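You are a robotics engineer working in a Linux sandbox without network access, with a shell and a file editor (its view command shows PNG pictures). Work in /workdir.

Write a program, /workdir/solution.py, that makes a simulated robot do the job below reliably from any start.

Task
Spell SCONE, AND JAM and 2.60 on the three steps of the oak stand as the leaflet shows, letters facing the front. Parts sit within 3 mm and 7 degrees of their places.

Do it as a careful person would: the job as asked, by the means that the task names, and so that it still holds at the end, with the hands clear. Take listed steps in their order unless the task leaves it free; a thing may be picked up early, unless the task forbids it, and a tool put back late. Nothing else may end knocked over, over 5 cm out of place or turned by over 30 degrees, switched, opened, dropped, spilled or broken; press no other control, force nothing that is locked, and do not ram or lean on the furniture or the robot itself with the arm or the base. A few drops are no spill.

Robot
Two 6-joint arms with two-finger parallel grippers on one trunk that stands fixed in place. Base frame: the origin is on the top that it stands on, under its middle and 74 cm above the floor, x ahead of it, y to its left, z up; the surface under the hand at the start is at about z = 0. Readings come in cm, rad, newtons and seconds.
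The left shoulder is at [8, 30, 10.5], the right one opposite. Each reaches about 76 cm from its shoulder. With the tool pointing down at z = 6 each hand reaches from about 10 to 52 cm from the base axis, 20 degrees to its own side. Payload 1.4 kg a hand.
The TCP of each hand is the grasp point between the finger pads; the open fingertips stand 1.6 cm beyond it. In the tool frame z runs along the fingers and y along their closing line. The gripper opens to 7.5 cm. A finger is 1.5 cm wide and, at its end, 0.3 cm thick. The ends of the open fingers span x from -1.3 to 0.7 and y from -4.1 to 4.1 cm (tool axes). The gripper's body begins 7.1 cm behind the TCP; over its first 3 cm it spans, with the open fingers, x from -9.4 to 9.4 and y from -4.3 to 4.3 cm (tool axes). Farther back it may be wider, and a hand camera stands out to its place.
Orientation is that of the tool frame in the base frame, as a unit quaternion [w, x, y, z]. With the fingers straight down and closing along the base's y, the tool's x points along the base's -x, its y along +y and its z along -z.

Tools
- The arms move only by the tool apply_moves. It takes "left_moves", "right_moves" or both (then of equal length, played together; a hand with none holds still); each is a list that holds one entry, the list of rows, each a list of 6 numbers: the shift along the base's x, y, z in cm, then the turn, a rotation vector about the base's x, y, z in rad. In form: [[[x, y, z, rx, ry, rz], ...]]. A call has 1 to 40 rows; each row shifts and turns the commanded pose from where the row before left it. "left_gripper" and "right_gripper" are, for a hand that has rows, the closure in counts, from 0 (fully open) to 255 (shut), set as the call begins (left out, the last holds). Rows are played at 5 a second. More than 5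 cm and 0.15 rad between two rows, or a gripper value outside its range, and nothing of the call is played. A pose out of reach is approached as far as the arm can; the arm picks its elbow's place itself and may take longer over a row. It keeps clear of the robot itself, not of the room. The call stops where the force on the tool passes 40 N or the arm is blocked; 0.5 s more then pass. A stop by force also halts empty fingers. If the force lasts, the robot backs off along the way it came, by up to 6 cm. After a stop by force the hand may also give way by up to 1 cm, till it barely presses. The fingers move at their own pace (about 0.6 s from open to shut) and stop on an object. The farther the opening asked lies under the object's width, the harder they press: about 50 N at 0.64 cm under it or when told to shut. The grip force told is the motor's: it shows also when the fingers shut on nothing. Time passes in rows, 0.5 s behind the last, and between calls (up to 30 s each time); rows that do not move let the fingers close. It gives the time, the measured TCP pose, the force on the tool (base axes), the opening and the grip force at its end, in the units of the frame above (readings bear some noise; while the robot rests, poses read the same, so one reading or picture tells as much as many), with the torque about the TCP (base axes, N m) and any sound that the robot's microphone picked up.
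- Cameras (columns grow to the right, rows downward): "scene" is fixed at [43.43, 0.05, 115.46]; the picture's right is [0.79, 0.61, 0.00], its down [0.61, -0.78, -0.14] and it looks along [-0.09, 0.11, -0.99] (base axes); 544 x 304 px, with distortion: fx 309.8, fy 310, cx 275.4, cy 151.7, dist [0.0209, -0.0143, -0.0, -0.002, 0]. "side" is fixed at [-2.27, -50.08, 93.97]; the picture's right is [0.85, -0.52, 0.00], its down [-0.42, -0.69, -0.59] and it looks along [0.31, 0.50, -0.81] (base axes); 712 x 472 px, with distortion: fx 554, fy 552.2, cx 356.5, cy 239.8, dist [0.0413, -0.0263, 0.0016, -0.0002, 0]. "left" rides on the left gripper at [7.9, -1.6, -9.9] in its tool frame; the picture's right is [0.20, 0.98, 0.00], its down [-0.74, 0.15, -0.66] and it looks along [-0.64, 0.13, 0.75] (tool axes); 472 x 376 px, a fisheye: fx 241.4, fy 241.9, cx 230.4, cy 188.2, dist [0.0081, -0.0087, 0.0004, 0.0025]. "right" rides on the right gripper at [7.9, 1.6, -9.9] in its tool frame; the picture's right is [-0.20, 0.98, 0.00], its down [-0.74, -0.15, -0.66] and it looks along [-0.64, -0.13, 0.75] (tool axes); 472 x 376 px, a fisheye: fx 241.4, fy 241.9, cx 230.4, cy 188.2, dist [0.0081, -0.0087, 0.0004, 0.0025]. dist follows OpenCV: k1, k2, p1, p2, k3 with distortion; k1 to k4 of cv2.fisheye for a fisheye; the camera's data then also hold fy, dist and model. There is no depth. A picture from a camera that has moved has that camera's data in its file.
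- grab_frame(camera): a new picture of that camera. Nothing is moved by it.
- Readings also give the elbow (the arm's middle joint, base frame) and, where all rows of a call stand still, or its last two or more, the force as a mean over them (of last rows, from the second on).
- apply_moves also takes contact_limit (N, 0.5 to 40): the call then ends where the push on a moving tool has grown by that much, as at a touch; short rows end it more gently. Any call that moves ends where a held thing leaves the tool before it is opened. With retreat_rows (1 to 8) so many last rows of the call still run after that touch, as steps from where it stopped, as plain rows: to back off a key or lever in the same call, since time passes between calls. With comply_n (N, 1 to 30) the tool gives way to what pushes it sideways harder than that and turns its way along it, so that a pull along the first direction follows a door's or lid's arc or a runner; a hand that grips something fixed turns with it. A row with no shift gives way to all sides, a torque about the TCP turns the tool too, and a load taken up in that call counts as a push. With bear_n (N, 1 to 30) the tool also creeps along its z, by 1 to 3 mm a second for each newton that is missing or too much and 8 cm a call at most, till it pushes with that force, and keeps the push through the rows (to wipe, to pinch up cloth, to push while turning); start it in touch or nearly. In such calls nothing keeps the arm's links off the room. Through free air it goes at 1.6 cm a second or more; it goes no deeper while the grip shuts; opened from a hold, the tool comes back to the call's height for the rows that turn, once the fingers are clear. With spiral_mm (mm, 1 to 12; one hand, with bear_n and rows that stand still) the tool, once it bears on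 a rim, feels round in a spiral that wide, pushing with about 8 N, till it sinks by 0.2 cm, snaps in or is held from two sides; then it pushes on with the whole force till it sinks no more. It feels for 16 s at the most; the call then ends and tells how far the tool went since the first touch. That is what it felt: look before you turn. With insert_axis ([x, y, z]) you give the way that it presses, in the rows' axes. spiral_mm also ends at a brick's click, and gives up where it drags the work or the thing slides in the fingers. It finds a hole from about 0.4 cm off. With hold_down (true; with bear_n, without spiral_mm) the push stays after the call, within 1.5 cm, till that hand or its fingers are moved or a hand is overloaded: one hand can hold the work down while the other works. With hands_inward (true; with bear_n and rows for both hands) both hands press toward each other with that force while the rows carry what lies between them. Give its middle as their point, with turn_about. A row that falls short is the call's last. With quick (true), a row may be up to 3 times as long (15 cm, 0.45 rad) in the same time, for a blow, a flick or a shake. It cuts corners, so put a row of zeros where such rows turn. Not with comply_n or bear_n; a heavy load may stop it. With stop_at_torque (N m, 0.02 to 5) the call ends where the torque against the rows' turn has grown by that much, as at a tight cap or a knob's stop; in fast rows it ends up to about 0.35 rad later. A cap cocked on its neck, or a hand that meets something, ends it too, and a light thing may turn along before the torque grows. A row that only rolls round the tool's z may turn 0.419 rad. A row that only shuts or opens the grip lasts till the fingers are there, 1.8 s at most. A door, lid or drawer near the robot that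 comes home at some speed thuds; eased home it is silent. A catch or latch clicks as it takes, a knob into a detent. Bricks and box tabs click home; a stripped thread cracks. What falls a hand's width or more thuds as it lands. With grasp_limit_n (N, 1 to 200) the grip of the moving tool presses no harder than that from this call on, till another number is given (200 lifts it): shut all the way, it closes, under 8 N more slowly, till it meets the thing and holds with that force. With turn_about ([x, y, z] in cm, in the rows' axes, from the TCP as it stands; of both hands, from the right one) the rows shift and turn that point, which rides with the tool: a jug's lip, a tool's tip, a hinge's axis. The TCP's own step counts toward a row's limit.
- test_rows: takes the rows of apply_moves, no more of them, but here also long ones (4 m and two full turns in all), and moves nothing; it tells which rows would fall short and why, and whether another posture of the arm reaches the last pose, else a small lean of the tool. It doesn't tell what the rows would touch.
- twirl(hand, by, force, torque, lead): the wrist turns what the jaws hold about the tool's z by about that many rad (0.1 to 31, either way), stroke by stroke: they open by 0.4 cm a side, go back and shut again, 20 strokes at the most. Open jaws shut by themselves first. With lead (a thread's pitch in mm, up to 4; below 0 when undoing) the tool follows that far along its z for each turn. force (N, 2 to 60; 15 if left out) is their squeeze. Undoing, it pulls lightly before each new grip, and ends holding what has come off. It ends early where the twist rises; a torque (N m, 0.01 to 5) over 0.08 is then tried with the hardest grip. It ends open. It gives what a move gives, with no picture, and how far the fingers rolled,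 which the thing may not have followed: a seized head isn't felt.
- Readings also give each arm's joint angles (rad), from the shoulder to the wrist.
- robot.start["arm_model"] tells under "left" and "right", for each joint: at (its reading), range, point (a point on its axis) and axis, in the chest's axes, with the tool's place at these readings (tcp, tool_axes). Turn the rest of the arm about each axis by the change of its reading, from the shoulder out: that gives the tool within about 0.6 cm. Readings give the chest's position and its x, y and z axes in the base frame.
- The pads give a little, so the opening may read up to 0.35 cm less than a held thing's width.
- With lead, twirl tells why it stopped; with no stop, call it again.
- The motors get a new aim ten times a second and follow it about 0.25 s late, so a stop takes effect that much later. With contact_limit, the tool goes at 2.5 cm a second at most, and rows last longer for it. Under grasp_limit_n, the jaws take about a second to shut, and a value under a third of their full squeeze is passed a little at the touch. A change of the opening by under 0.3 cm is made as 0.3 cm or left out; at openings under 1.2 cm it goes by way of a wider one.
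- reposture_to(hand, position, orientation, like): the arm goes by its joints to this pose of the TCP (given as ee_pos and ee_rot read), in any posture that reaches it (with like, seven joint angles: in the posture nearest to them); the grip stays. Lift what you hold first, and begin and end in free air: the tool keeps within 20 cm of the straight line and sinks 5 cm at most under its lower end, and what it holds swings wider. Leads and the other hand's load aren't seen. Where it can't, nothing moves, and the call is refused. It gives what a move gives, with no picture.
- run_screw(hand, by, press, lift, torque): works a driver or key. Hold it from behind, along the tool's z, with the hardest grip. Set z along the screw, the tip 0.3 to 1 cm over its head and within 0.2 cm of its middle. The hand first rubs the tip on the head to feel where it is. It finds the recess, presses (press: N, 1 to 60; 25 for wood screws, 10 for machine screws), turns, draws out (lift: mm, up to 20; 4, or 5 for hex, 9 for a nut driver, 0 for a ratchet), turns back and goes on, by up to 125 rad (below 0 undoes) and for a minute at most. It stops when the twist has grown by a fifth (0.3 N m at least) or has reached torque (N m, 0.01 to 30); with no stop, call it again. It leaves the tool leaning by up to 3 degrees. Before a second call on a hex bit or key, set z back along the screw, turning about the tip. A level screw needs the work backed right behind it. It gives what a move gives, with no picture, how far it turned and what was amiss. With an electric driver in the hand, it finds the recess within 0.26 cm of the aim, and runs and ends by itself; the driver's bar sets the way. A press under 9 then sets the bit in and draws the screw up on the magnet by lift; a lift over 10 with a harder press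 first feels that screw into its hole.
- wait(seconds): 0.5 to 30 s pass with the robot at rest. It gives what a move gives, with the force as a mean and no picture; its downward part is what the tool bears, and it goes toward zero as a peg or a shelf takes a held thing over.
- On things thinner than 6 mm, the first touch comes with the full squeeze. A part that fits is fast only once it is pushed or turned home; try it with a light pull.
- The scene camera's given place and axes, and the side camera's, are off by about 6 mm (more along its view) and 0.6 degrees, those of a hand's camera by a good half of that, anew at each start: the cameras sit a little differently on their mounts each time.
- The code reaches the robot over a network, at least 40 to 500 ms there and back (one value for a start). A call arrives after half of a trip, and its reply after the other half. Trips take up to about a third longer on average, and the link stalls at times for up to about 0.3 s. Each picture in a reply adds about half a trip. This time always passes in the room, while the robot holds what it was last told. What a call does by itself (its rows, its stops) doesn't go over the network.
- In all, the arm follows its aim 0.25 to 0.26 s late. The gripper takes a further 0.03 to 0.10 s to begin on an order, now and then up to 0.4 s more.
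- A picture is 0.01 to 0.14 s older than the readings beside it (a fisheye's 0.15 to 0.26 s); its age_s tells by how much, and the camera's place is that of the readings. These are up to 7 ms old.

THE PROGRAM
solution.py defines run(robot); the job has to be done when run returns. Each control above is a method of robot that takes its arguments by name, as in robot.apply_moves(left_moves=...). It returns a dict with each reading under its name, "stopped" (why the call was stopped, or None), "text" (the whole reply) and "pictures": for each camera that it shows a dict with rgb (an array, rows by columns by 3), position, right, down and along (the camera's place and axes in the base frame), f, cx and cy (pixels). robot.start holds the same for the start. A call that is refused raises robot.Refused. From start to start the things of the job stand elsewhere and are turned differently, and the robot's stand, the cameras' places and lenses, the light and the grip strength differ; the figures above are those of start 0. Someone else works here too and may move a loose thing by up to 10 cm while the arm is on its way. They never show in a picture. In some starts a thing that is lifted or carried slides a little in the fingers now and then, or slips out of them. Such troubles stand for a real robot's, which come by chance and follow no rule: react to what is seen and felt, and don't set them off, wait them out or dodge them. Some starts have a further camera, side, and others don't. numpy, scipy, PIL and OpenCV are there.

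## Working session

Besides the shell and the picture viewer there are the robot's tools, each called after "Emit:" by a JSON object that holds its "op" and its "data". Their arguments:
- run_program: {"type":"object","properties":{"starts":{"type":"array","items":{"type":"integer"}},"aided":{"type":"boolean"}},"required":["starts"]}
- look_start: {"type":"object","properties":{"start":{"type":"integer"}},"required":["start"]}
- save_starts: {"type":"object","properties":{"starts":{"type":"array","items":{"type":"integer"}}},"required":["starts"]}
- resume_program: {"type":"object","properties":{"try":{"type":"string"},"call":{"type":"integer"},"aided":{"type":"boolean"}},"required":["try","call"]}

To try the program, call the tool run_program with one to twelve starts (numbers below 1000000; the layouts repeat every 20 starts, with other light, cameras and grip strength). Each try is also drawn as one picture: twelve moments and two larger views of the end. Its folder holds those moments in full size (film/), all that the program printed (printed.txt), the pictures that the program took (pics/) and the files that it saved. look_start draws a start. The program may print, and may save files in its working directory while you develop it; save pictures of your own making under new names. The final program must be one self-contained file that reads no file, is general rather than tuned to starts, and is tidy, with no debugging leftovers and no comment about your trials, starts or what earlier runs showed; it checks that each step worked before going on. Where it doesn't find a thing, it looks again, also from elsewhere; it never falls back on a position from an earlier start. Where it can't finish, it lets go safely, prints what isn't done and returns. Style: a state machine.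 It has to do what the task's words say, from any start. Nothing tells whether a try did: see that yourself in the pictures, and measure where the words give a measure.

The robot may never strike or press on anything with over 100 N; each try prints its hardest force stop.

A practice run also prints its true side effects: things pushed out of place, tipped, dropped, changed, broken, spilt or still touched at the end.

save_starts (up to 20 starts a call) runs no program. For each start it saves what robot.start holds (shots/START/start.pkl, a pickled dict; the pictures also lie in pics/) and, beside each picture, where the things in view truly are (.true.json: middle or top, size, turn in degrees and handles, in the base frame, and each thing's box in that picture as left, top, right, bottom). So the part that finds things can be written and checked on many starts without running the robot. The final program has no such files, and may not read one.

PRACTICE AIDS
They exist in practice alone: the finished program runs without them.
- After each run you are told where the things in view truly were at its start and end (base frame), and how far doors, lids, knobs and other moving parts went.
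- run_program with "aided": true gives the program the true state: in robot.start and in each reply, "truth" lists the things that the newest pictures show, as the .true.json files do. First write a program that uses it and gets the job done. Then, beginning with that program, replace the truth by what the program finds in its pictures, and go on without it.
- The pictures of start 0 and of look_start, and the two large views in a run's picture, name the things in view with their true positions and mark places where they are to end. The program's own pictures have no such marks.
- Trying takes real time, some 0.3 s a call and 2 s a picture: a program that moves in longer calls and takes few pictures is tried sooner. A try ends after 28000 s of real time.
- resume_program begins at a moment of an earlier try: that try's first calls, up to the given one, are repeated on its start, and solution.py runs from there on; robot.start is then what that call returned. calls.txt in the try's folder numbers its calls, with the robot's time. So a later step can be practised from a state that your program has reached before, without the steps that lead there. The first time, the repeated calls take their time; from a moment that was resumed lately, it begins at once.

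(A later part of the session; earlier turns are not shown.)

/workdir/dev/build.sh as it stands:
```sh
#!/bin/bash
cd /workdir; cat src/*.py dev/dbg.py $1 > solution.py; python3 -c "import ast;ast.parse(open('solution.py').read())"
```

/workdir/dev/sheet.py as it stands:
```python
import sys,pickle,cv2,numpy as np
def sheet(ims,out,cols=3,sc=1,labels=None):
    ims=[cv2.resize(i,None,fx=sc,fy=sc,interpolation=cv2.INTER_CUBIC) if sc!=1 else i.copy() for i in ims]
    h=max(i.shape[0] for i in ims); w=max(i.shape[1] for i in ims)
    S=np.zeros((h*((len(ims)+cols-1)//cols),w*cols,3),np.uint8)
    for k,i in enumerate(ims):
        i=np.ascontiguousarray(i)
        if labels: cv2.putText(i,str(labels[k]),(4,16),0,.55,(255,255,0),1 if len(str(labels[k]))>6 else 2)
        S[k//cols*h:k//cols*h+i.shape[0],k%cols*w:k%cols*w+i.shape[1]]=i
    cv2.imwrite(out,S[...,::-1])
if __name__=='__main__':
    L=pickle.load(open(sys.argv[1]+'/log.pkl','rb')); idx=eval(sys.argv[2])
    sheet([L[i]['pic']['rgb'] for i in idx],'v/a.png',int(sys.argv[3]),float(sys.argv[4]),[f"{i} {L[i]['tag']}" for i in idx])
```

```bash
cd /workdir; cat src/g_job.py
```

```text
# ------------------------------------------------------------------------------------------ job

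# Where a hand looks at its half of the board from: out from the middle, back, height, turn, tilt.
VIEWPOINTS = [(22, -9, 21, -35, 15), (25, -6, 22, -10, 22), (28, -11, 20, 0, 15),
              (33, -6, 20, 15, 20), (29, -3, 22, 0, 25), (20, -4, 23, -25, 30)]
TRIAL_OFFSETS = [(0, 0), (0, 0), (0, 0.15), (0, -0.15), (0.2, 0), (-0.2, 0), (0.2, 0.15),
                 (-0.2, -0.15), (0.4, 0), (-0.4, 0), (0.2, -0.15), (-0.2, 0.15)]
AROUND = np.array([(0, 0, 0), (1, 0, 0), (-1, 0, 0), (0, 1, 0), (0, -1, 0)]) + 0.5 * UP
PATIENCE = 12       # transfers, searches and setbacks for one goal before the others go first
MOST_ROUNDS, MOST_SETBACKS = 5, 80


class Job:
    """The state machine: each state is a method that returns the next one.

    The plain way:  locate > survey > (choose > take > carry > insert > release) > inspect > finish
    A stray tile:   search > choose > gather > carry or set_down; shove, if no grip gets at it
    A failed step:  regroup > choose, or reroute with a tile in the hand
    A moved stand:  regroup > locate > realign
    """

    def __init__(self, robot):
        self.robot, self.world = robot, World()
        left, right = Arm(robot, self.world, "left"), Arm(robot, self.world, "right")
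        left.other, right.other = right, left
        self.arms, self.arm = {1: left, -1: right}, left
        self.goal = self.transfer = None
        self.lean = 0.0
        self.clue = None        # where a tile that has gone astray was last
        self.troubles = Setback, robot.Refused, ValueError
        self.setbacks, self.barred = [], []
        self.efforts, self.patience = Counter(), PATIENCE

    @property
    def glyph(self):
        return GOALS[self.goal]

    def run(self):
        state = self.locate
        while state:
            note("STATE", state.__name__)  # dbg
            try:
                state = state()
            except self.troubles as setback:
                print(f"Setback in {state.__name__}: {setback}")
                note("setback:", setback)  # dbg
                if isinstance(setback, ValueError): traceback.print_exc(file=NOTES)  # dbg
                self.setbacks.append(setback)
                self.efforts[self.goal] += 1
                hopeless = len(self.setbacks) > MOST_SETBACKS or self.efforts[None] > 4
                state = self.finish if hopeless else self.regroup if self.goal else self.locate

    def take_turn(self, side):
        """Park the other arm and let this one work."""
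        self.arms[-side].park()
        self.arm = self.arms[side]
        return self.arm

    # Finding things

    def locate(self):
        """Find the board from afar, and then the stand with a hand's camera from well above."""
        world, eyes, board_seen = self.world, [], False
        for _ in range(6):
            board_seen = board_seen or self.look_from_afar()
            if not self.aim_at(apply(world.frame("board"), 12 * AROUND), 33, eyes, 0.6 * UP):
                continue
            picture = self.arm.snap()
            keep("over", picture, self.arm)  # dbg
            eyes.append(picture.eye)
            board, stand = find_furniture(picture, self.arm.in_the_way())
            if board is not None and not board_seen:
                world.put("board", board, 3.0, 0.05)
            if stand is not None and "board" in world.found:
                world.put("stand", stand, 3.0, 0.06)
                if self.arm.register(picture, "stand"):
                    return self.survey if self.goal is None else self.realign
        raise Astray("the stand and the board can't be found")

    def look_from_afar(self):
        """Tell whether a fixed camera shows the board; follow the stand if it has been moved."""
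        arms = [Boxes(arm_boxes(arm.side, arm.joints)) for arm in self.arms.values()]
        for camera in filter(self.robot.start["pictures"].get, ("scene", "side")):
            picture = Picture(self.robot.grab_frame(camera=camera)["pictures"][camera])
            board, stand = find_furniture(picture, arms)
            if board is not None:
                self.world.put("board", board, 1.2, 0.012)
                if stand is not None and "stand" in self.world.found:
                    self.world.put("stand", stand, 1.5, 0.03)
                return True
        return False

    def rack_pictures(self, arm):
        """Pictures of an arm's half of the board from one viewpoint after another."""
        self.take_turn(arm.side)
        for out, back, height, swing, tilt in VIEWPOINTS:
            place = planar(-arm.side * out, back, (90 + arm.side * swing) * DEGREE, height)
            with contextlib.suppress(Setback):
                arm.go_looking(self.world.frame("board") @ place @ turn("y", -tilt * DEGREE) @ DOWN)
                picture = arm.look("board")
                arm.register(picture, "stand")
                yield picture

    def realign(self):
        """Get the board's exact place back."""
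        if next(self.rack_pictures(self.arm), None) is None:
            raise Astray("the racks can't be made out")
        return self.resume()

    def survey(self):
        """Read the tiles in the racks with the hands' cameras."""
        world, readings = self.world, {slot: [] for slot in RACK_SLOTS}
        for arm in self.arms.values():
            mine = [slot for slot in RACK_SLOTS if slot.x * arm.side < 0]
            for looks, picture in enumerate(self.rack_pictures(arm), 1):
                for slot in mine:
                    scores = glyph_scores(picture, world.seat(slot),
                                          world.solids(slot) + arm.in_the_way())
                    if scores is not None and scores.max() > 0.85:
                        readings[slot].append(scores)
                if looks > 1 and all(readings[slot] for slot in mine):
                    break
            if not any(readings[slot] for slot in mine):
                raise Astray(f"the {arm.name} hand can't make out its racks")
        slots = [slot for slot in RACK_SLOTS if readings[slot]]
        scores = np.array([np.mean(readings[slot], 0) for slot in slots])
        scores = scores[:, [GLYPHS.index(glyph) for glyph in TILE_SET]]
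        for row, column in zip(*linear_sum_assignment(scores, maximize=True)):
            world.tiles[slots[row]] = Tile(TILE_SET[column], False)
        note("read", "".join(tile.glyph or "?" for tile in world.tiles.values()), scores.max(1))  # dbg
        return self.choose

    def aim_at(self, targets, distance, eyes, facing=0.3 * UP):
        """Turn the better placed hand's camera on the targets; tell whether that could be done."""
        options = []
        for arm in self.arms.values():
            if arm.other.held is None:
                space = Space(self.world, arm.side, TAKING_GAP, arm.held)
                merit, tool = space.viewpoint(arm, targets, distance, eyes, facing)
                options.append((merit + 0.3 * (arm is self.arm), arm, tool))
        _, arm, tool = max(options, key=lambda option: option[0])
        if tool is not None:
            self.take_turn(arm.side)
            with contextlib.suppress(Unreachable):
                arm.go_looking(tool)
                return True
        return False

    def view_of(self, targets, distance, earlier=(), facing=0.3 * UP):
        """A list of one view of the targets from another side than before, or an empty one."""
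        eyes = [view.picture.eye for view in earlier]
        view = self.aim_at(targets, distance, eyes, facing) and self.arm.view()
        return [view] if view else []

    def mislay(self, place):
        """Give up the belief that a tile is at a place, but still keep clear of it."""
        self.clue = (self.world.seat(place) @ TILE_MIDDLE)[:3, 3]
        self.world.hazards.append(Boxes(TILE_BOX, self.world.seat(place), 0.2))
        self.world.tiles.pop(place, None)

    def search(self):
        """Look over the table for the tile that is wanted, first around where it was last."""
        world = self.world
        for place in [place for place, tile in world.tiles.items() if tile.glyph is None]:
            self.mislay(place)
        clue = world.frame("board")[:3, 3] + 30 * UP if self.clue is None else self.clue
        leads = [clue] if distance_to(world.solids(), clue[None, None]) < 3 else []
        ground, examined, views = world.ground(), [], []
        apart = np.linalg.norm(ground[:, None, :2] - ground[:, :2], axis=2)
        chance = np.exp(-np.linalg.norm((ground - clue)[:, :2], axis=1) / 6) + 0.003
        for _ in range(22):
            if leads:
                examined.append(min(leads, key=lambda lead: np.linalg.norm(lead - clue)))
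                views = []
                if self.examine(examined[-1], views) == self.glyph:
                    self.clue, world.hazards = None, []
                    return self.choose
            else:
                focus = apart[(np.exp(-(apart / 6) ** 2) @ chance).argmax()] < 8
                views = self.view_of(ground[focus], 25, views)
                chance[focus] *= 0.5
            for view in views:
                chance[view.sees(ground) & view.sees(ground + 2.5 * UP)] *= 0.1
                leads += view.blobs()
            leads = [lead for lead in leads
                     if all(np.linalg.norm((lead - place)[:2]) > 4 for place in examined)]
        self.clue, world.hazards = None, []
        self.efforts[self.goal] += PATIENCE
        raise Setback(f"a tile {self.glyph} can't be found")

    def examine(self, place, views):
        """Add views of a place from several sides; note the tile there, and tell its glyph."""
        world = self.world
        note("   examine", place)  # dbg
        world.hazards.append(Boxes([place - (2, 2, 3), place + (2, 2, 3.5)]))
        for _ in range(5):
            if len(views) < 3:
                views += self.view_of(place + AROUND, 18, views)
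        middle, slot = find_tile(views, place, world) if len(views) > 1 else (None, None)
        if middle is None:
            return None
        spot = Spot(inverse(world.frame("board")) @ middle @ inverse(TILE_MIDDLE), sure=False)
        world.tiles[spot] = Tile(self.glyph, False)
        return self.identify(spot, views, slot)

    def identify(self, spot, views, slot=None):
        """Read a loose tile, looking at both its faces if need be, and note it anew; its glyph."""
        world = self.world
        glyph, pose = read_tile(views, spot, world, self.glyph)
        for normal in (-pose[:3, 1], pose[:3, 1]):
            if glyph is None and -0.5 < normal[2] < 0.9:
                before = (pose @ TILE_MIDDLE)[:3, 3] + 1.5 * normal
                views += self.view_of(before + AROUND, 17, facing=1.5 * normal)
                glyph, pose = read_tile(views, spot, world, self.glyph)
        del world.tiles[spot]
        if slot and glyph and upright(pose):
            world.tiles[slot] = Tile(glyph, bool(pose[:3, 1] @ world.seat(slot)[:3, 1] < 0))
        else:
            spot = Spot(inverse(world.frame("board")) @ pose, sure=glyph is not None)
            world.tiles[spot] = Tile(glyph or self.glyph, False)
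        note("FOUND", glyph, slot, (spot.pose @ TILE_MIDDLE)[:3, 3], pose[2, :3])  # dbg
        return glyph or self.glyph

    # Deciding

    def in_place(self, slot):
        return slot in GOALS and self.world.tiles.get(slot) == Tile(GOALS[slot], False)

    def choose(self):
        """Settle which tile goes next, and how."""
        if self.clue is not None:
            return self.search
        world = self.world
        wanting = [slot for slot, glyph in GOALS.items() if not self.in_place(slot)
                   and (slot not in world.tiles or world.tiles[slot].glyph == glyph)]
        goal = next((slot for slot in wanting if self.efforts[slot] < self.patience), None)
        if goal is None and wanting and self.patience < MOST_ROUNDS * PATIENCE:
            self.patience += PATIENCE
            return self.choose
        if goal is None:
            return self.inspect
        if goal != self.goal:
            self.goal, self.barred = goal, []
        self.efforts[goal] += 1
        sources = [Stop(place, tile.turned) for place, tile in world.tiles.items()
                   if tile.glyph == self.glyph and not self.in_place(place)]
        if not sources:
            return self.search
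        sources = [stop for stop in sources if stop.place not in RACK_SLOTS] or sources
        routers = [Router(world, goal, source, self.barred) for source in sources]
        self.transfer = best_transfer(lambda leeway: [r.from_source(leeway) for r in routers])
        if self.transfer is None:
            self.transfer = routers[0].best_shove()
            return self.shove
        t = self.transfer  # dbg
        note(f"===== {self.glyph} cost {t.cost:.2f} side {t.side} width {width_in(t.grip):.1f} tilt {np.degrees(np.arccos(-(world.seat(*t.source) @ t.grip)[2, 2])):.0f}", *[(s.place.owner, s.place.pose[:3, 3], s.place.pose[2, :3], s.turned) for s in (t.source, t.target)])  # dbg
        self.take_turn(self.transfer.side)
        return self.gather if isinstance(self.transfer.source.place, Spot) else self.take

    def delivery(self):
        return self.set_down if isinstance(self.transfer.target.place, Spot) else self.carry

    def regroup(self):
        """Back off after a setback, and take stock of the hand and of the furniture."""
        arm, transfer = self.arm, self.transfer
        if arm.held is not None and not arm.gripping:
            self.clue, arm.held = (arm.tool @ arm.held @ TILE_MIDDLE)[:3, 3], None
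        elif transfer:
            self.barred.append((arm.side, transfer.source if arm.held is None else transfer.target))
        if arm.space().clearance(arm.joints[None])[0] < 3 or self.clue is not None:
            arm.rise(3.5)
        if isinstance(self.setbacks[-1], Astray) and self.efforts[self.goal] < self.patience:
            return self.locate
        return self.resume()

    def resume(self):
        return self.choose if self.arm.held is None else self.reroute

    def reroute(self):
        """Find another place for the tile in the hand: a spot, if it has proved hard to place."""
        arm, source = self.arm, self.transfer.source
        hard = isinstance(self.setbacks[-1], Misfit) or self.efforts[self.goal] >= self.patience

        def allowed(place):
            return ((isinstance(place, Spot) or not hard)
                    and (source.place.sure or not upright(place.pose)))

        router = Router(self.world, self.goal, None, self.barred)
        transfer = best_transfer(lambda leeway: [router.from_hand(arm, allowed, leeway)])
        if transfer is None or self.efforts[self.goal] > self.patience + 3:
            self.put_aside()
            return self.choose
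        self.transfer = transfer._replace(source=source)
        return self.delivery()

    # Handling a tile

    def take(self):
        """Take the tile out of its slot by its faces."""
        arm, world, grip, source = self.arm, self.world, self.transfer.grip, self.transfer.source
        lean = arm.space(without=source.place).docking(source, grip[None], True)[1][0]
        depth = SLOT_DEPTH[source.place.owner]
        above = off_tile(world.over(source, -depth, lean), grip)
        arm.travel(arm.space(TAKING_GAP).standoff(above, world.seat(*source)), TAKING_GAP)
        self.expect_tile(arm.look(source.place.owner), source.place)
        tile = world.over(source, -depth, lean)
        arm.glide(off_tile(tile, grip), tile @ grip)
        note("   off", untwist(inverse(tile @ grip) @ arm.tool))  # dbg
        return self.lift(depth + FREE)

    def gather(self):
        """Pick up a loose tile."""
        arm, world, grip, source = self.arm, self.world, self.transfer.grip, self.transfer.source
        gap = width_in(grip) + LOOSE_PLAY
        arm.travel(arm.space(gap).standoff(off_tile(world.seat(*source), grip), np.eye(4)), gap)
        self.expect_tile(arm.glance(), source.place)
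        arm.glide(off_tile(world.seat(*source), grip))
        self.expect_tile(arm.glance(), source.place)
        tile = world.seat(*source)
        arm.glide(off_tile(tile, grip), lifted(tile @ grip, 0.5), pace=0.5)
        arm.glide(lifted(tile @ grip, -0.05), pace=0.25)
        note("   off", untwist(inverse(tile @ grip) @ arm.tool), arm.force)  # dbg
        if np.linalg.norm(apply(arm.tool, PAD) - apply(tile @ grip, PAD)) > 0.6:
            raise Setback("the fingers can't get round the tile")
        return self.lift(2.0)

    def shove(self):
        """Push a tile that no grip can get at a little way towards open ground."""
        world, (cost, side, course, source) = self.world, self.transfer
        note("===== SHOVE", cost, side)  # dbg
        if cost == np.inf:
            self.efforts[self.goal] += PATIENCE // 2
            self.mislay(source.place)
            raise Setback(f"no hand can get at the tile {self.glyph}")
        arm = self.take_turn(side)
        course = inverse(world.seat(*source)) @ course
        clear = arm.space(0.0).standoff(world.seat(*source) @ course[0], np.eye(4))
        arm.travel(clear, 0.0)
        arm.glance()
        arm.glide(world.seat(*source) @ course[0])
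        arm.glance()
        course = world.seat(*source) @ course
        self.mislay(source.place)
        self.clue += (course[-1] - course[1])[:3, 3] * 0.7
        rows = arm.glide(*course[1:], pace=0.3)
        note("   shoved", untwist(inverse(course[-1]) @ arm.tool), arm.force)  # dbg
        arm.play(-rows[::-1])
        arm.glide(clear)
        return self.search

    def expect_tile(self, picture, place):
        """See that a tile is at its place, or follow a loose one; tell whether it shows plainly."""
        tile, loose = self.world.seat(place), isinstance(place, Spot)
        near, far = self.arm.match_tile(picture, tile, on_level(tile) if loose else IN_PLACE, place)
        if near.count > 40 and max(near.share, far.share / 2) < 0.15:
            self.mislay(place)
            raise Setback("the tile isn't where it was")
        if loose and far.beats(near):
            note("   SHIFTED")  # dbg
            place.pose = nudged(place.pose, far)
        return max(near.share, far.share) > 0.4

    def lift(self, height):
        """Shut the fingers on the tile, see how it sits between them, and lift it clear."""
        arm, world, source = self.arm, self.world, self.transfer.source
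        if not arm.grip(self.transfer.grip):
            self.mislay(source.place)
            raise Setback("the fingers missed the tile")
        del world.tiles[source.place]
        if isinstance(source.place, Slot):
            arm.glance([source.place.owner])
        arm.held = between_pads(inverse(arm.tool) @ world.seat(*source))
        note("   held", untwist(self.transfer.grip @ arm.held))  # dbg
        clear = shift(z=height) @ arm.tool
        arm.glide(clear, arm.space().standoff(clear, world.frame(source.place.owner)))
        return self.delivery()

    def hand_at(self, height, aside=(0, 0)):
        tile = self.world.over(self.transfer.target, height, self.lean) @ shift(*aside)
        return tile @ inverse(self.arm.held)

    def miss(self):
        """Where the held tile's foot is, seen from the mouth of the slot that it is to go into."""
        mouth = self.world.over(self.transfer.target, 0, self.lean)
        return (inverse(mouth) @ self.arm.tool @ self.arm.held)[:3, 3]

    def plan_docking(self):
        cost, lean = self.arm.space(loaded=False).docking(self.transfer.target,
                                                          inverse(self.arm.held)[None], False)
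        note("   lean", lean, cost)  # dbg
        self.lean = lean[0]
        return cost[0] < np.inf

    def watch(self):
        """Look at the slot and at the tile in the hand."""
        arm = self.arm
        if not arm.gripping:
            raise Setback("the tile has slipped out")
        if arm.notice_slide(arm.look(self.transfer.target.place.owner)) and not self.plan_docking():
            raise Setback("the tile has slid too far in the fingers")

    def carry(self):
        """Bring the tile close to its slot."""
        arm = self.arm
        self.plan_docking()
        arm.travel(arm.space().standoff(self.hand_at(FREE), self.world.seat(*self.transfer.target)))
        self.watch()
        return self.insert

    def insert(self):
        """Line the tile up over the slot by sight and ease it in; feel around if it won't go."""
        arm = self.arm
        arm.glide(self.hand_at(FREE), self.hand_at(HOVER))
        for aside in TRIAL_OFFSETS:
            self.watch()
            note("   MISS", self.miss(), aside)  # dbg
            if np.abs(self.miss()[:2] - aside).max() > 0.25:
                arm.glide(self.hand_at(HOVER, aside))
                self.watch()
                note("   MISS", self.miss(), aside)  # dbg
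            if self.ease_in(aside):
                return self.release
        raise Misfit("the tile won't go into its slot")

    def ease_in(self, aside):
        """Lower the tile into the slot's mouth, then home; if it sticks, back off and say so."""
        arm, home = self.arm, let_go_height(self.lean)
        rows = arm.glide(self.hand_at(HOVER - 0.1, aside), self.hand_at(-0.55, aside), pace=0.2)
        note("   DOWN", self.miss(), arm.force)  # dbg
        if self.miss()[2] < -0.33:
            rows = np.vstack([rows, arm.glide(self.hand_at(home, self.miss()[:2] / 2), pace=0.25)])
            note("   SEAT", self.miss(), arm.force)  # dbg
            if self.miss()[2] < home + 0.4:
                return True
        arm.play(-rows[::-1])
        return False

    def release(self):
        """Draw the fingers off the tile and see that it stands in its slot."""
        arm, world, target = self.arm, self.world, self.transfer.target
        above = arm.let_go(LEAVING_GAP - TILE_THICKNESS)
        world.tiles[target.place] = Tile(self.glyph, target.turned)
        arm.glide(above, arm.space().standoff(above, world.seat(*target)))
        if not self.stands_in(target):
            note("DOUBT")  # dbg
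            self.mislay(target.place)
        return self.choose

    def stands_in(self, stop):
        """Tell by its outline, or else by its glyph from other sides, whether a tile is home."""
        world, views = self.world, []
        picture = self.arm.look(stop.place.owner)
        for retries in (2, 1, 0):
            seat = world.seat(*stop)
            near, far = self.arm.match_tile(picture, seat, IN_PLACE, stop.place)
            if near.share > 0.45 and far.support < 1.3 * near.support:
                return True
            note("   LOOKING AGAIN")  # dbg
            view = retries and self.view_of(face_of(seat), 18, views, 0.6 * UP - seat[:3, 1])
            if not view:
                return False
            views, picture = views + view, view[0].picture
            if view[0].reads(self.glyph, world.seat(*stop), stop.place):
                return True

    def set_down(self):
        """Put the tile down at a spot on the table."""
        arm, world = self.arm, self.world
        spot = Spot(self.transfer.target.place.pose, self.transfer.source.place.sure)

        def hand_at(height):
            return shift(z=height) @ world.seat(spot) @ inverse(arm.held)

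        arm.travel(arm.space().standoff(hand_at(1.5), np.eye(4)))
        arm.glance()
        arm.glide(hand_at(1.5), hand_at(0.6))
        arm.glance()
        if not arm.gripping:
            raise Setback("the tile has slipped out")
        arm.glide(hand_at(-0.25), pace=0.2)
        note("   SET", untwist(inverse(hand_at(0)) @ arm.tool), arm.force)  # dbg
        above = arm.let_go(LOOSE_PLAY)
        world.tiles[spot] = Tile(self.glyph, False)
        arm.glide(above, arm.space().standoff(above, np.eye(4)))
        leaning = np.abs(spot.pose[2, :3]).max() < 0.99
        if leaning or not self.expect_tile(arm.glance(), spot):
            self.mislay(spot)
        elif not spot.sure:
            self.identify(spot, [])
        return self.choose

    def put_aside(self):
        """Lower the tile onto whatever lies below the hand, and let go of it there."""
        arm = self.arm
        tools = np.array([shift(z=-drop) @ arm.tool for drop in np.arange(0, 25, 0.3)])
        _, clearance = arm.space().judge(tools)
        with contextlib.suppress(Setback):
            arm.glide(tools[max(np.argmin(clearance > 0.2) - 1, 0)])
        self.clue = (arm.tool @ arm.held @ TILE_MIDDLE)[:3, 3]
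        arm.let_go(LOOSE_PLAY)
        arm.rise(5.0)

    # Ending

    def inspect(self):
        """Read the lines on the stand from the front; see to a tile that doesn't stand right."""
        world, views = self.world, []
        misread = Counter({slot: 0 for slot in GOALS if self.in_place(slot)})
        for _ in range(10):
            faces = {slot: face_of(world.seat(slot)) for slot in misread}
            if not faces:
                break
            first = next(iter(faces.values()))
            targets = np.vstack([face for face in faces.values()
                                 if np.linalg.norm(face[0] - first[0]) < 12])
            facing = 0.6 * UP - world.frame("stand")[:3, 1]
            for view in self.view_of(targets, 22, views[-2:], facing):
                views.append(view)
                for slot in faces:
                    legible = view.reads(GOALS[slot], world.seat(slot), slot)
                    misread[slot] += legible is False
                    if legible:
                        del misread[slot]
                    elif misread[slot] > 1 and self.efforts[slot] < 4:
                        self.goal, self.barred = slot, []
                        self.efforts[slot] += 1
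                        self.mislay(slot)
                        return self.choose
        return self.finish

    def finish(self):
        """Let go, get the hands clear and tell what isn't done."""
        if self.arm.gripping:
            with contextlib.suppress(*self.troubles):
                self.put_aside()
        for arm in (self.arm, self.arm.other):
            for _ in range(3):
                try:
                    arm.park()
                except self.troubles:
                    arm.rise(3.0)
        for slot, glyph in GOALS.items():
            if not self.in_place(slot):
                step = ("bottom", "middle", "top")[[slot in row for row in STEP_SLOTS].index(True)]
                print(f"Not done: the {glyph} of the {step} step isn't in its place.")
        return None


def run(robot):
    guarded(lambda r: Job(r).run(), robot)  # dbg
    return  # dbg
    Job(robot).run()
```

```bash
cd /workdir; cat src/d_xloose.py; cat src/d_world.py
```

```text
# ---------------------------------------------------------------------------------- loose tiles

def tile_skin(spacing):
    """Points on a tile's six sides about its middle, and their normals times their areas."""
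    points, normals = [], []
    for axis, sign in itertools.product(range(3), (-1, 1)):
        counts = np.where(np.arange(3) == axis, 1, np.ceil(TILE_SIZE / spacing))
        grid = np.array(list(itertools.product(*[(np.arange(n) + 0.5) / n - 0.5 for n in counts])))
        normal = sign * np.eye(3)[axis]
        points += list((grid + normal / 2) * TILE_SIZE)
        normals += [normal * TILE_SIZE.prod() / TILE_SIZE[axis] / len(grid)] * len(grid)
    return np.array(points), np.array(normals)


COARSE_SKIN, FINE_SKIN = tile_skin(0.8), tile_skin(0.3)
TILE_EDGES = moved(TILE_WIRE, inverse(TILE_MIDDLE))
EDGE_WEIGHT, SIDE_FLOOR = 0.25, -0.4
# How a tile can lie: on its foot, its long edges, its face and its back.
RESTING = np.vstack([turn("y", np.radians([0, 90, -90])), turn("x", np.radians([90, -90]))])
COMPASS = turn("z", np.arange(8) * np.pi / 4)[:, :3, 0]
LEVELS = np.array([0, MAT[2], RACK_TOP, *(MAT[2] + z for _, z in STEPS)])
LOOKALIKES = np.array([np.eye(4), *(turn(axis, np.pi) for axis in "xyz")])


# How a tile stands out from the sides and the tops of table, racks, mat and stand: the weights of
# the differences in brightness, redness and blueness, and what they have to add up to.
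CONTRASTS = {(0, True): (-1.5, -6.8, 12.5, 2.3), (1, False): (0.1, 0.9, 14.5, 2.3),
             (1, True): (3.3, -3.4, 11.2, 2.7), (2, True): (1.2, 17.9, 2.2, 1.9),
             (3, False): (2.6, -4.0, 2.0, 3.8), (3, True): (0.4, -17.5, -5.9, 1.9)}


def local_colour(colours, mask):
    """The colour that a surface has around each pixel, whatever small things lie on it."""
    small, mask = colours[::4, ::4], mask[::4, ::4]
    usual = overall = np.median(small[mask], 0)
    for tolerance in (0.25, 0.15, 0.1):
        weight = (mask * np.exp(-np.square((small - usual)[..., 1:] / tolerance).sum(2)))[..., None]
        sums = cv2.GaussianBlur(np.dstack([weight * (small - overall), weight]), (0, 0), 8)
        usual = overall + sums[..., :3] / (sums[..., 3:] + 1e-3)
    return cv2.resize(usual, colours.shape[1::-1])


def edge_field(image):
    """At each pixel, a vector as long as it lies on an edge, at twice the angle of that edge."""
    dx, dy = (cv2.Sobel(np.log(image + 20), -1, *order) / 8 for order in ((1, 0), (0, 1)))
    field = np.dstack([(dy * dy - dx * dx).sum(2), -2 * (dx * dy).sum(2)])
    nearby = cv2.dilate((dx * dx + dy * dy).sum(2), np.ones((5, 5)))
    return cv2.GaussianBlur(field / (nearby[..., None] + 0.04 ** 2), (0, 0), 1.0)


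class View:
    """A hand's picture, and in it what stands out like a tile but isn't any of the known things."""

    def __init__(self, picture, world, in_the_way):
        self.picture, self.world, self.in_the_way = picture, world, in_the_way
        board, stand = world.frame("board"), world.frame("stand")
        self.on_board = inverse(board) @ picture.pose
        solids = [Boxes(TABLE_BOX, board), Boxes(RACK_BOXES, board), Boxes(MAT_BOX, board),
                  Boxes(STAND_BOXES, stand), Boxes(SIGN_BOX, stand), *world.clutter(), *in_the_way]
        self.rays, shape = picture.rays(), picture.image.shape[:2]
        depths = np.array([solid.depth(picture.eye, self.rays) for solid in solids])
        self.depth = depths.min(0).reshape(shape).astype(np.float32)
        points = picture.eye + self.depth[..., None] * self.rays.reshape(*shape, 3)
        level = np.abs(points[..., 2:] - LEVELS).min(2) < 0.05
        lit = picture.shows(np.indices(shape).T[..., ::-1].swapaxes(0, 1))
        behind = np.where(lit & (self.depth < 45) & (points[..., 0] > 9),
                          depths.argmin(0).reshape(shape), len(solids))

        colours = np.log(picture.image + 3) @ np.float32([[0, 1, 0], [1, -1, -1], [0, 0, 1]])
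        likeness, judged = np.ones(shape, np.float32), np.zeros(shape, bool)
        for (solid, top), (*weights, least) in CONTRASTS.items():
            mask = (behind == solid) & (level == top)
            if mask[::4, ::4].sum() > 10:
                difference = colours - local_colour(colours, mask)
                verdict = np.where(difference[..., 0] < -0.9, 0, difference @ weights - least)
                np.minimum(likeness, verdict.clip(-1), out=likeness,
                           where=cv2.dilate(np.uint8(mask), np.ones((3, 3))) > 0)
                judged |= mask
        for operation, size in ((cv2.MORPH_OPEN, 3), (cv2.MORPH_CLOSE, 5)):
            likeness = cv2.morphologyEx(likeness * judged, operation, np.ones((size, size)))
        self.likeness = likeness * judged
        # A tile's upright sides may be in the shade, and over bare wood they take on its colour.
        for_sides = np.maximum(self.likeness, np.where((behind < 2) & level, -0.1, SIDE_FLOOR),
                               dtype=np.float32)
        self.edges = cv2.merge([*cv2.split(edge_field(picture.image)), self.depth])
        self.layers = cv2.merge([*(cv2.GaussianBlur(layer, (0, 0), 1.5)
                                   for layer in (self.likeness, for_sides)), self.depth])

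    def refresh(self):
        """Follow what later pictures have told of the board's place."""
        change = self.world.frame("board") @ self.on_board @ inverse(self.picture.pose)
        self.picture.pose = change @ self.picture.pose
        for solid in self.in_the_way:
            solid.into_frame = solid.into_frame @ inverse(change)

    def sees(self, points):
        """Which of the points are in plain sight and near enough."""
        distance = np.linalg.norm(points - self.picture.eye, axis=1)
        pixels = self.picture.pixels(points)
        depth = self.picture.sample(pixels[None], self.depth)[0]
        return self.picture.shows(pixels) & (distance < np.minimum(depth, 38))

    def glyph_scores(self, pose, place):
        return glyph_scores(self.picture, pose, self.world.solids(place) + self.in_the_way)

    def reads(self, glyph, pose, place):
        """Whether a tile at this pose shows the glyph; None if its face can't be seen."""
        scores = self.glyph_scores(pose, place)
        note("   reads", glyph, None if scores is None else round(scores[GLYPHS.index(glyph)], 2))  # dbg
        return None if scores is None else bool(scores[GLYPHS.index(glyph)] > 0.8)

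    def blobs(self):
        """The places of the patches that are large enough to be a tile's."""
        count, labels = cv2.connectedComponents(
            cv2.morphologyEx(np.uint8(self.likeness > 0.1), cv2.MORPH_OPEN, np.ones((5, 5))))
        places = []
        for label in range(1, count):
            inside = np.flatnonzero(labels == label)
            depth = np.percentile(self.depth.flat[inside], 30)
            if len(inside) * (depth / self.picture.focal[0]) ** 2 > 1.5:
                places.append(self.picture.eye + (depth - 0.8) * self.rays[inside].mean(0))
        return places

    def cover(self, middles, skin):
        """For tiles at these poses: how much of their area in sight speaks for them."""
        points, normals = apply(middles, skin[0]), skin[1] @ np.swapaxes(middles[:, :3, :3], 1, 2)
        way = self.picture.eye - points
        distance, pixels = np.linalg.norm(way, axis=2), self.picture.pixels(points)
        for_tops, for_sides, depth = np.moveaxis(self.picture.sample(pixels, self.layers), -1, 0)
        likeness = for_sides + (for_tops - for_sides) * (2 * unit(normals)[..., 2]).clip(0, 1)
        area = np.maximum((way * normals).sum(2), 0) * 17 ** 2 / distance ** 3
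        area *= self.picture.shows(pixels) & (distance < depth + 0.3)
        return (area * likeness).sum(1)

    def outline(self, middles):
        """For tiles at these poses: how much of their edges in sight lie on the picture's."""
        points, ways = TILE_EDGES[:, 0], TILE_EDGES[:, 1]
        eyes = apply(inverse(middles), [self.picture.eye])
        in_front = ((eyes - points) * np.sign(points) * (ways == 0) > 0).any(2)
        pixels, ahead = (self.picture.pixels(apply(middles, points + a * ways)) for a in (0, 0.02))
        x, y = np.moveaxis(unit(ahead - pixels), -1, 0)
        cosine, sine, depth = np.moveaxis(self.picture.sample(pixels, self.edges), -1, 0)
        seen = self.picture.shows(pixels) & (np.linalg.norm(eyes - points, axis=2) < depth + 0.2)
        return ((cosine * (x * x - y * y) + sine * 2 * x * y) * (in_front & seen)).sum(1)

    def merit(self, middles, skin):
        return self.cover(middles, skin) + EDGE_WEIGHT * self.outline(middles)


def resting(orientations, x, y, level):
    """The poses of tiles' middles, so turned, whose lowest corners are at that level."""
    middles = np.array(orientations)
    middles[..., 0, 3], middles[..., 1, 3] = x, y
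    middles[..., 2, 3] = level + np.abs(middles[..., 2, :3]) @ TILE_SIZE / 2
    return middles


def jolts(count, sizes):
    """Random small moves: turns about and shifts along each axis, of about these sizes."""
    moves = RANDOM.normal(size=(count, 6)) * (RANDOM.random((count, 6)) < 0.7)
    return twist(moves * sizes * (0.25, 0.25, 0.25, 0.6, 0.6, 0.6))


def evolve(poses, merits, freedom):
    """The best merit and pose that are bred from these poses by the moves that are free."""
    for size in np.geomspace(1.0, 0.04, 16):
        scores = merits(poses, COARSE_SKIN if size > 0.25 else FINE_SKIN)
        poses = poses[np.argsort(-scores)[:int(5 + 150 * size ** 2)]]
        parents = RANDOM.choice(poses, int(150 + 1500 * size))
        children = jolts(len(parents), size * freedom)
        children[:, :3, :3] = children[:, :3, :3] @ parents[:, :3, :3]
        children[:, :3, 3] += parents[:, :3, 3]
        poses = np.vstack([poses, children])
    return scores.max(), poses[0]


def find_tile(views, place, world, count=4000):
    """The pose of the unknown tile near a place (None if there is none), and the slot it is in.

    It may lie square on a level top, lean in any way, even into a slot, or stand in a slot.
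    """
    for view in views:
        view.refresh()
    solids = world.solids()
    slots = [slot for slot in itertools.chain(RACK_SLOTS, *STEP_SLOTS) if slot not in world.tiles
             and np.linalg.norm(world.seat(slot)[:3, 3] + 2 * UP - place) < 6]
    hollows = [Boxes([(-SLOT_LENGTH / 2, -0.6, 0), (SLOT_LENGTH / 2, 0.6, SLOT_DEPTH[slot.owner])],
                     world.seat(slot)) for slot in slots]

    def merits(middles, skin):
        points = apply(middles, np.vstack([COARSE_SKIN[0], TILE_POINTS - TILE_MIDDLE[:3, 3]]))
        gaps = np.max([distance_to(solids, points, 2.0),
                       *(-hollow.distance(points, 2.0) for hollow in hollows)], 0)
        halves = (points - middles[:, None, :3, 3]) @ COMPASS.T > 0
        unsupported = np.where(halves, gaps[..., None], 2.0).min(1).max(1)
        flaws = np.maximum(unsupported - 0.1, 0) - np.minimum(gaps.min(1), 0)
        return sum(view.merit(middles, skin) - 5 * flaws for view in views)

    options = []
    levels = LEVELS[(LEVELS > place[2] - 6.5) & (LEVELS < place[2] + 2) | (LEVELS == 0)]
    for favour, freedom in ((1.04, np.array([0, 0, 1, 1, 1, 0])), (1.0, np.ones(6))):
        turns = turn("z", RANDOM.uniform(0, 2 * np.pi, count)) @ jolts(count, 1.5 * freedom)
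        poses = resting(turns @ RANDOM.choice(RESTING, count),
                        *RANDOM.normal(place[:2], 1.2, (count, 2)).T, RANDOM.choice(levels, count))
        merit, middle = evolve(poses, merits, freedom)
        options.append((favour * merit, middle, None))
    for slot in slots:
        middle = world.seat(slot) @ TILE_MIDDLE
        options.append((1.14 * merits(middle[None], FINE_SKIN).item(), middle, slot))
    note("   options", np.array([o[0] for o in options]))  # dbg
    merit, middle, slot = max(options, key=lambda option: option[0])
    note("   find", np.array([sum(v.cover(middle[None], FINE_SKIN).item() for v in views), sum(v.outline(middle[None]).item() for v in views)]), slot, middle[:3, 3], middle[2, :3])  # dbg
    return (middle if merit > 3.5 * len(views) else None), slot


def read_tile(views, spot, world, likely):
    """The glyph on a loose tile and its true pose; if none is read, None and a face-down pose."""
    poses = world.seat(spot) @ TILE_MIDDLE @ LOOKALIKES @ inverse(TILE_MIDDLE)
    readings = [(0.8, None, poses[poses[:, 2, 1].argmax()])]
    for view, pose in itertools.product(views, poses):
        view.refresh()
        scores = view.glyph_scores(pose, spot)
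        if scores is not None:
            scores[GLYPHS.index(likely)] += 0.12
            readings.append((scores.max(), GLYPHS[scores.argmax()], pose))
    note("   readings", [(round(float(r[0]), 2), r[1]) for r in readings[1:]])  # dbg
    return max(readings, key=lambda reading: reading[0])[1:]


# ---------------------------------------------------------------------------------------- world

Tile = namedtuple("Tile", "glyph turned")       # turned: it faces its owner's back
Stop = namedtuple("Stop", "place turned")
GOOD_SHARE, SURE_SHARE = 0.42, 0.62     # of a thing's edges found in a picture


class World:
    """Where the tiles are, and a Kalman filter over what the pictures tell of all else.

    Its state holds each arm's lasting joint errors, a passing share of them that fades as the arm
    moves on, the board's place on the table and the stand's place on the board.
    """

    LASTING = {1: slice(0, 6), -1: slice(6, 12)}
    PASSING = {1: slice(12, 18), -1: slice(18, 24)}
    PLACE = {"board": slice(24, 27), "stand": slice(27, 30)}
    PASSING_ERROR = 0.006
    JOLT = spread(*[0.008] * 24, *[0.7, 0.7, 0.015] * 2)    # what a knock or a false match may do

    def __init__(self):
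        self.state = np.zeros(30)
        self.covariance = spread(*[0.03] * 12, *[self.PASSING_ERROR] * 12, *[1.0] * 6)
        self.state[self.PLACE["board"]] = 36, 0, -np.pi / 2     # straight ahead, until it is found
        self.last_joints = {1: np.zeros(6), -1: np.zeros(6)}
        self.tiles = {slot: Tile(None, False) for slot in RACK_SLOTS}   # by slot or spot
        self.hazards = []   # boxes in which a tile that has gone astray may be
        self.found = set()

    def put(self, name, pose, distance, angle):
        """Start a thing's place afresh, with so much doubt."""
        part = self.PLACE[name]
        pose = pose if name == "board" else inverse(self.frame("board")) @ pose
        self.found.add(name)
        self.state[part] = *pose[:2, 3], heading(pose)
        self.covariance[part] = self.covariance[:, part] = 0
        self.covariance[part, part] = spread(distance, distance, angle)

    def frame(self, name, state=None):
        state = self.state if state is None else state
        board = planar(*state[self.PLACE["board"]])
        return board if name == "board" else board @ planar(*state[self.PLACE[name]], MAT[2])

    def joint_error(self, side, state=None):
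        state = self.state if state is None else state
        return state[self.LASTING[side]] + state[self.PASSING[side]]

    def seat(self, place, turned=False):
        """The pose of a tile in a slot or at a spot."""
        return self.frame(place.owner) @ place.pose @ turn("z", np.pi * turned)

    def over(self, stop, height, lean=0.0):
        """The pose of a tile whose foot is so high over a slot's mouth, leaning about that."""
        return (self.seat(*stop) @ shift(z=SLOT_DEPTH[stop.place.owner]) @ turn("x", lean)
                @ shift(z=height))

    def clutter(self, without=None):
        """The tiles, the leaflet and the robot's own feet."""
        solids = [Boxes(ROBOT_BODY), Boxes(LEAFLET_BOX, self.frame("board") @ LEAFLET_ON_BOARD)]
        places = [place for place in self.tiles if place != without]
        solids += [Boxes(TILE_BOX, self.seat(place)) for place in places if isinstance(place, Spot)]
        for name in SOLIDS:
            tiles = [TILE_BOX + place[1:] for place in places
                     if isinstance(place, Slot) and place.owner == name]
            solids += [Boxes(tiles, self.frame(name))] if tiles else []
        return solids

    def solids(self, without=None):
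        furniture = [Boxes(SOLIDS[name], self.frame(name)) for name in SOLIDS if name in self.found]
        return furniture + self.clutter(without)

    def obstacles(self, without):
        """What the arms keep clear of: the known things, and the room that others may take."""
        unknown = [] if "stand" in self.found else [Boxes(STAND_ROOM, self.frame("board"))]
        return self.solids(without) + self.hazards + unknown

    def ground(self):
        """Points all over the table and what stands on it, where a loose tile could be."""
        grid = list(itertools.product(range(-54, 55, 3), range(-33, 25, 3), [0]))
        grid = apply(self.frame("board"), grid)
        sky = np.array([35.0, 0.0, 1000.0])
        depth = np.min([solid.depth(sky, grid - sky) for solid in self.solids()], 0).clip(max=1)
        points = sky + (grid - sky) * depth[:, None] + 0.6 * UP
        return points[distance_to(self.clutter(), points[None])[0] > 0.7]

    def wire(self, name):
        tiles = [moved(FINE_TILE_WIRE if isinstance(place, Spot) else TILE_WIRE, place.pose)
                 for place in self.tiles if place.owner == name == "board"]
        return moved(np.vstack([WIRES[name], *tiles]), self.frame(name))

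    def note_motion(self, side, joints):
        """Let an arm's passing error fade by the way it has gone since its last picture."""
        keep = np.ones(30)
        keep[self.PASSING[side]] = np.exp(-0.02 - span(joints, self.last_joints[side]) / 25)
        self.state *= keep
        self.covariance *= np.outer(keep, keep)
        self.covariance += np.diag((1 - keep ** 2) * self.PASSING_ERROR ** 2)
        self.last_joints[side] = joints

    def register(self, picture, camera, name, in_the_way):
        """Learn from a thing's edges in a hand's picture; `camera` gives its pose for a state."""
        picture.pose, expected = camera(self.state), self.frame(name)
        wire = picture.visible(self.wire(name), self.solids() + in_the_way)
        if len(wire) < 40:
            return 0.0
        middle = shift(*np.median(wire[:, 0], 0))

        def seeming_twist(state):
            return untwist(inverse(middle) @ picture.pose @ inverse(camera(state))
                           @ self.frame(name, state) @ inverse(expected) @ middle)

        def search(covariance):
            doubt = jacobian @ covariance @ jacobian.T + spread(*[3e-4] * 3, *[3e-3] * 3)
            blur = picture.focal[0] * np.trace(doubt[3:, 3:]) ** 0.5 / np.linalg.norm(
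                middle[:3, 3] - picture.eye)
            repeats = REPEATS[name] @ expected[:3, :3].T if blur > 12 else ()
            tries, reach = int(min(4 + blur ** 2 / 3, 180)), np.clip(blur / 2, 5, 12)
            return covariance, doubt, picture.match(wire, middle, doubt, tries, reach, repeats)

        _, jacobian = slopes(seeming_twist, self.state)
        covariance, doubt, fit = search(self.covariance)
        if fit.share < SURE_SHARE:
            wider = search(self.covariance + self.JOLT)
            if wider[2].beats(fit) and wider[2].share > GOOD_SHARE + 0.1:
                note(f"   JOLT from {fit.share:.2f}", fit.twist)  # dbg
                if np.trace(doubt) < 1.0 and np.linalg.norm(wider[2].twist[3:]) > 2.0:
                    raise Astray(f"the {name} isn't where it was")
                covariance, doubt, fit = wider
        note(f"   {name} n={fit.count} share={fit.share:.2f} doubt={np.trace(doubt) ** 0.5:.1f}", fit.twist)  # dbg
        if fit.share >= GOOD_SHARE:
            link = covariance @ jacobian.T
            for _ in range(3):
                self.state += link @ np.linalg.solve(doubt, fit.twist - seeming_twist(self.state))
            noise = fit.noise + spread(*[1e-3] * 3, *[0.02] * 3)
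            covariance = covariance - link @ np.linalg.solve(doubt + noise, link.T)
            self.covariance = (covariance + covariance.T) / 2
            picture.pose = camera(self.state)
        return fit.share
```

```bash
cd /workdir; cat dev/dbg.py; cat dev/v_pics.py; cat dev/v_find2.py; cat dev/v_like.py; cp solution.py /tmp/solution_final1.py
```

```text
# ---- development only
import pickle, time, traceback
np.set_printoptions(precision=3, suppress=True, linewidth=220)
LOG = []; QUIET = False; NOTES = None
def note(*a):
    if QUIET: return
    print(*a, file=NOTES)
    if NOTES and str(a[0]).startswith(("SETBACK", "DOUBT")): print(*a)
def keep(tag, picture, arm=None, **more):
    d = dict(tag=tag, pic=picture.lens, pose=picture.pose.copy(), truth=getattr(picture, 'truth', None), **more)
    if arm is not None:
        w = arm.world
        d.update(state=w.state.copy(), cov=w.covariance.copy(), side=arm.side, joints=arm.joints, tool=arm.tool, mount=arm.mount, gap=arm.gap,
                 held=None if arm.held is None else arm.held.copy(), tiles={tuple(k if isinstance(k, Slot) else untwist(k.pose)): tuple(v) for k, v in w.tiles.items()})
    LOG.append(d); note(f"  [pic {len(LOG)-1} {tag}]")
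def guarded(body, robot):
    global NOTES
    t = time.time(); NOTES = open('notes.txt', 'w')
    try: body(robot)
    except Exception: traceback.print_exc(file=__import__('sys').stdout)
    finally:
        NOTES.close(); pickle.dump(LOG, open('log.pkl', 'wb')); print('real', round(time.time() - t))
import sys; sys.path.insert(0,'dev')
from lib import *
r=sys.argv[1]; ims=[];lab=[]
for i in eval(sys.argv[2]):
    d=one(r,i); p,w=restore(d)
    sp=[moved(TILE_WIRE,w.seat(s)) for s in w.tiles if isinstance(s,Spot)]
    if d.get('held') is not None: sp.append(moved(TILE_WIRE,d['tool']@d['held']))
    ims.append(overlay(p,[np.vstack(sp)] if sp else [],2,(110,30,360,270),.9)); lab.append(str(i))
sheet(ims,'v/a.png',4,1,lab)
# v_find2.py RUN "[pics]" "[place]" ...
import sys; sys.path.insert(0,'dev')
from lib import *
ims=[]
for r,pics,place in zip(sys.argv[1::3],sys.argv[2::3],sys.argv[3::3]):
    V=[view_of(one(r,i)) for i in eval(pics)]; w=V[-1].world; place=np.array(eval(place))
    for v in V: v.world=w
    m,slot=find_tile(V,place,w); row=[]
    for v in V[:3]:
        p=v.picture; u=np.clip(p.pixels(place),(60,60),(411,315)).astype(int); crop=(u[0]-60,u[1]-60,u[0]+60,u[1]+60)
        wires=[p.visible(moved(TILE_WIRE,m@inverse(TILE_MIDDLE)),[Boxes(TILE_BOX,m@inverse(TILE_MIDDLE),-.1)])] if m is not None else []
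        row.append(overlay(p,wires,2,crop,1.0))
        L=np.uint8(127+127*v.likeness[crop[1]:crop[3],crop[0]:crop[2]]); row.append(np.dstack([cv2.resize(L,(240,240))]*3))
    ims.append(np.hstack(row+[np.zeros((240,240,3),np.uint8)]*(6-len(row))))
cv2.imwrite('v/a.png',np.vstack(ims)[...,::-1])
import sys; sys.path.insert(0,'dev')
from lib import *
r=sys.argv[1]; ims=[];lab=[]
for i in eval(sys.argv[2]):
    d=one(r,i); v=view_of(d); ims+= [np.asarray(d['pic']['rgb']), np.repeat(((v.likeness+1)*127)[...,None],3,2).astype(np.uint8)]; lab+=[str(i)]*2
sheet(ims,'v/a.png',4,1,lab)
```

```bash
cd /workdir; dev/build.sh; cat dev/lib.py; cat dev/split.py
```

```text
import sys,pickle,glob,time; sys.path.insert(0,'/workdir/dev')
exec(''.join(open(f).read() for f in sorted(glob.glob('/workdir/src/*.py'))+['/workdir/dev/dbg.py']))
from sheet import sheet
def load(r): return pickle.load(open(glob.glob(f'/workdir/runs/{r}/log.pkl')[0],'rb'))
def restore(d):
    p=Picture(d['pic']); p.pose=d['pose']; w=World(); w.found={"board","stand"}
    if 'state' in d:
        w.state=d['state'].copy(); w.covariance=d['cov'].copy(); w.tiles={(Slot(*k) if len(k)==4 else Spot(twist(k))):Tile(*v) for k,v in d['tiles'].items()}
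    return p,w
def hand(d):
    o=[Boxes(hand_boxes(d['gap']),d['tool'],.12)]
    if d.get('held') is not None: o.append(Boxes(TILE_BOX,d['tool']@d['held'],.15))
    return o
def overlay(p,wires,sc=3,crop=None,gamma=.7):
    im=(255*(np.asarray(p.lens['rgb'])/255.)**gamma).astype(np.uint8); im=cv2.resize(im,None,fx=sc,fy=sc,interpolation=cv2.INTER_CUBIC)
    for w,c in zip(wires,[(255,0,0),(0,255,255),(0,255,0),(255,0,255)]):
        for u,v in p.pixels(w[:,0]): cv2.circle(im,(int((u+.5)*sc*4-2),int((v+.5)*sc*4-2)),3,c,-1,cv2.LINE_AA,2)
    return im if crop is None else im[crop[1]*sc:crop[3]*sc,crop[0]*sc:crop[2]*sc]
def one(r,i): return pickle.load(open(f'/workdir/runs/{r}/log/{i}.pkl','rb'))
def view_of(d):
    p,w=restore(d); return View(p,w,hand(d)+[Boxes(arm_boxes(-d['side'],d['other'])+arm_boxes(d['side'],d['joints'])[:10])] if 'other' in d else hand(d))
import pickle,sys,os
for r in sys.argv[1:]:
    L=pickle.load(open(f'runs/{r}/log.pkl','rb')); os.makedirs(f'runs/{r}/log',exist_ok=True)
    for i,d in enumerate(L): pickle.dump(d,open(f'runs/{r}/log/{i}.pkl','wb'))
    print(r,len(L), L[5]['truth'] is not None); del L; os.remove(f'runs/{r}/log.pkl')
```

Emit:
{"op": "run_program", "data": {"starts": [1006], "aided": true}}

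```text
start 1006: the program ran to its end; ended at 771 s after 308 calls; force stops 0; side effects: none; picture: runs/030_start1006/film.png
truly, at the start (base frame, cm): oak letter stand middle [34.0, -2.0, 10.8], turned -54.0 degrees; letter a tile middle [45.0, 35.2, 3.8], turned -90.0 degrees; letter a tile middle [45.0, 29.0, 3.8], turned -90.0 degrees; letter c tile middle [45.0, 22.8, 3.8], turned -90.0 degrees; letter d tile middle [36.5, 35.2, 3.8], turned -90.0 degrees; letter e tile middle [36.5, 29.0, 3.8], turned -90.0 degrees; letter j tile middle [36.5, 22.8, 3.8], turned -90.0 degrees; letter m tile middle [28.0, 35.2, 3.8], turned -90.0 degrees; letter n tile middle [28.0, 29.0, 3.8], turned -90.0 degrees; letter n tile middle [28.0, 22.8, 3.8], turned -90.0 degrees; letter o tile middle [45.0, -22.8, 3.8], turned -90.0 degrees; letter s tile middle [45.0, -35.2, 3.8], turned -90.0 degrees; figure nought tile middle [36.5, -29.0, 3.8], turned -90.0 degrees; figure two tile middle [36.5, -35.2, 3.8], turned -90.0 degrees; figure six tile middle [28.0, -35.2, 3.8], turned -90.0 degrees; letter r tile middle [45.0, -29.0, 3.8], turned -90.0 degrees
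truly, at the end (base frame, cm): oak letter stand middle [34.0, -2.0, 10.8], turned -54.0 degrees; letter a tile middle [26.9, 7.0, 8.8], turned -55.0 degrees; letter a tile middle [38.0, -8.4, 8.8], turned -55.0 degrees; letter c tile middle [35.6, 3.9, 12.6], turned -55.0 degrees; letter d tile middle [31.4, 0.8, 8.8], turned -54.0 degrees; letter e tile middle [42.3, -5.4, 12.6], turned -54.0 degrees; letter j tile middle [35.8, -5.4, 8.8], turned -54.0 degrees; letter m tile middle [40.2, -11.6, 8.8], turned -54.0 degrees; letter n tile middle [40.0, -2.4, 12.6], turned -54.0 degrees; letter n tile middle [29.2, 3.8, 8.8], turned -54.0 degrees; letter o tile middle [37.8, 0.8, 12.6], turned -54.0 degrees; letter s tile middle [33.4, 6.8, 12.6], turned -54.0 degrees; figure nought tile middle [31.6, -8.5, 5.0], turned -55.0 degrees; figure two tile middle [27.1, -2.2, 5.0], turned -54.0 degrees; figure six tile middle [29.3, -5.3, 5.0], turned -54.0 degrees; figure five tile middle [28.0, -29.0, 3.8], turned -90.0 degrees
Setback in carry: the hand was stopped: stopped in row 9 (left hand): the held thing left the tool; the commanded pose is now the measured one
real 1427
```

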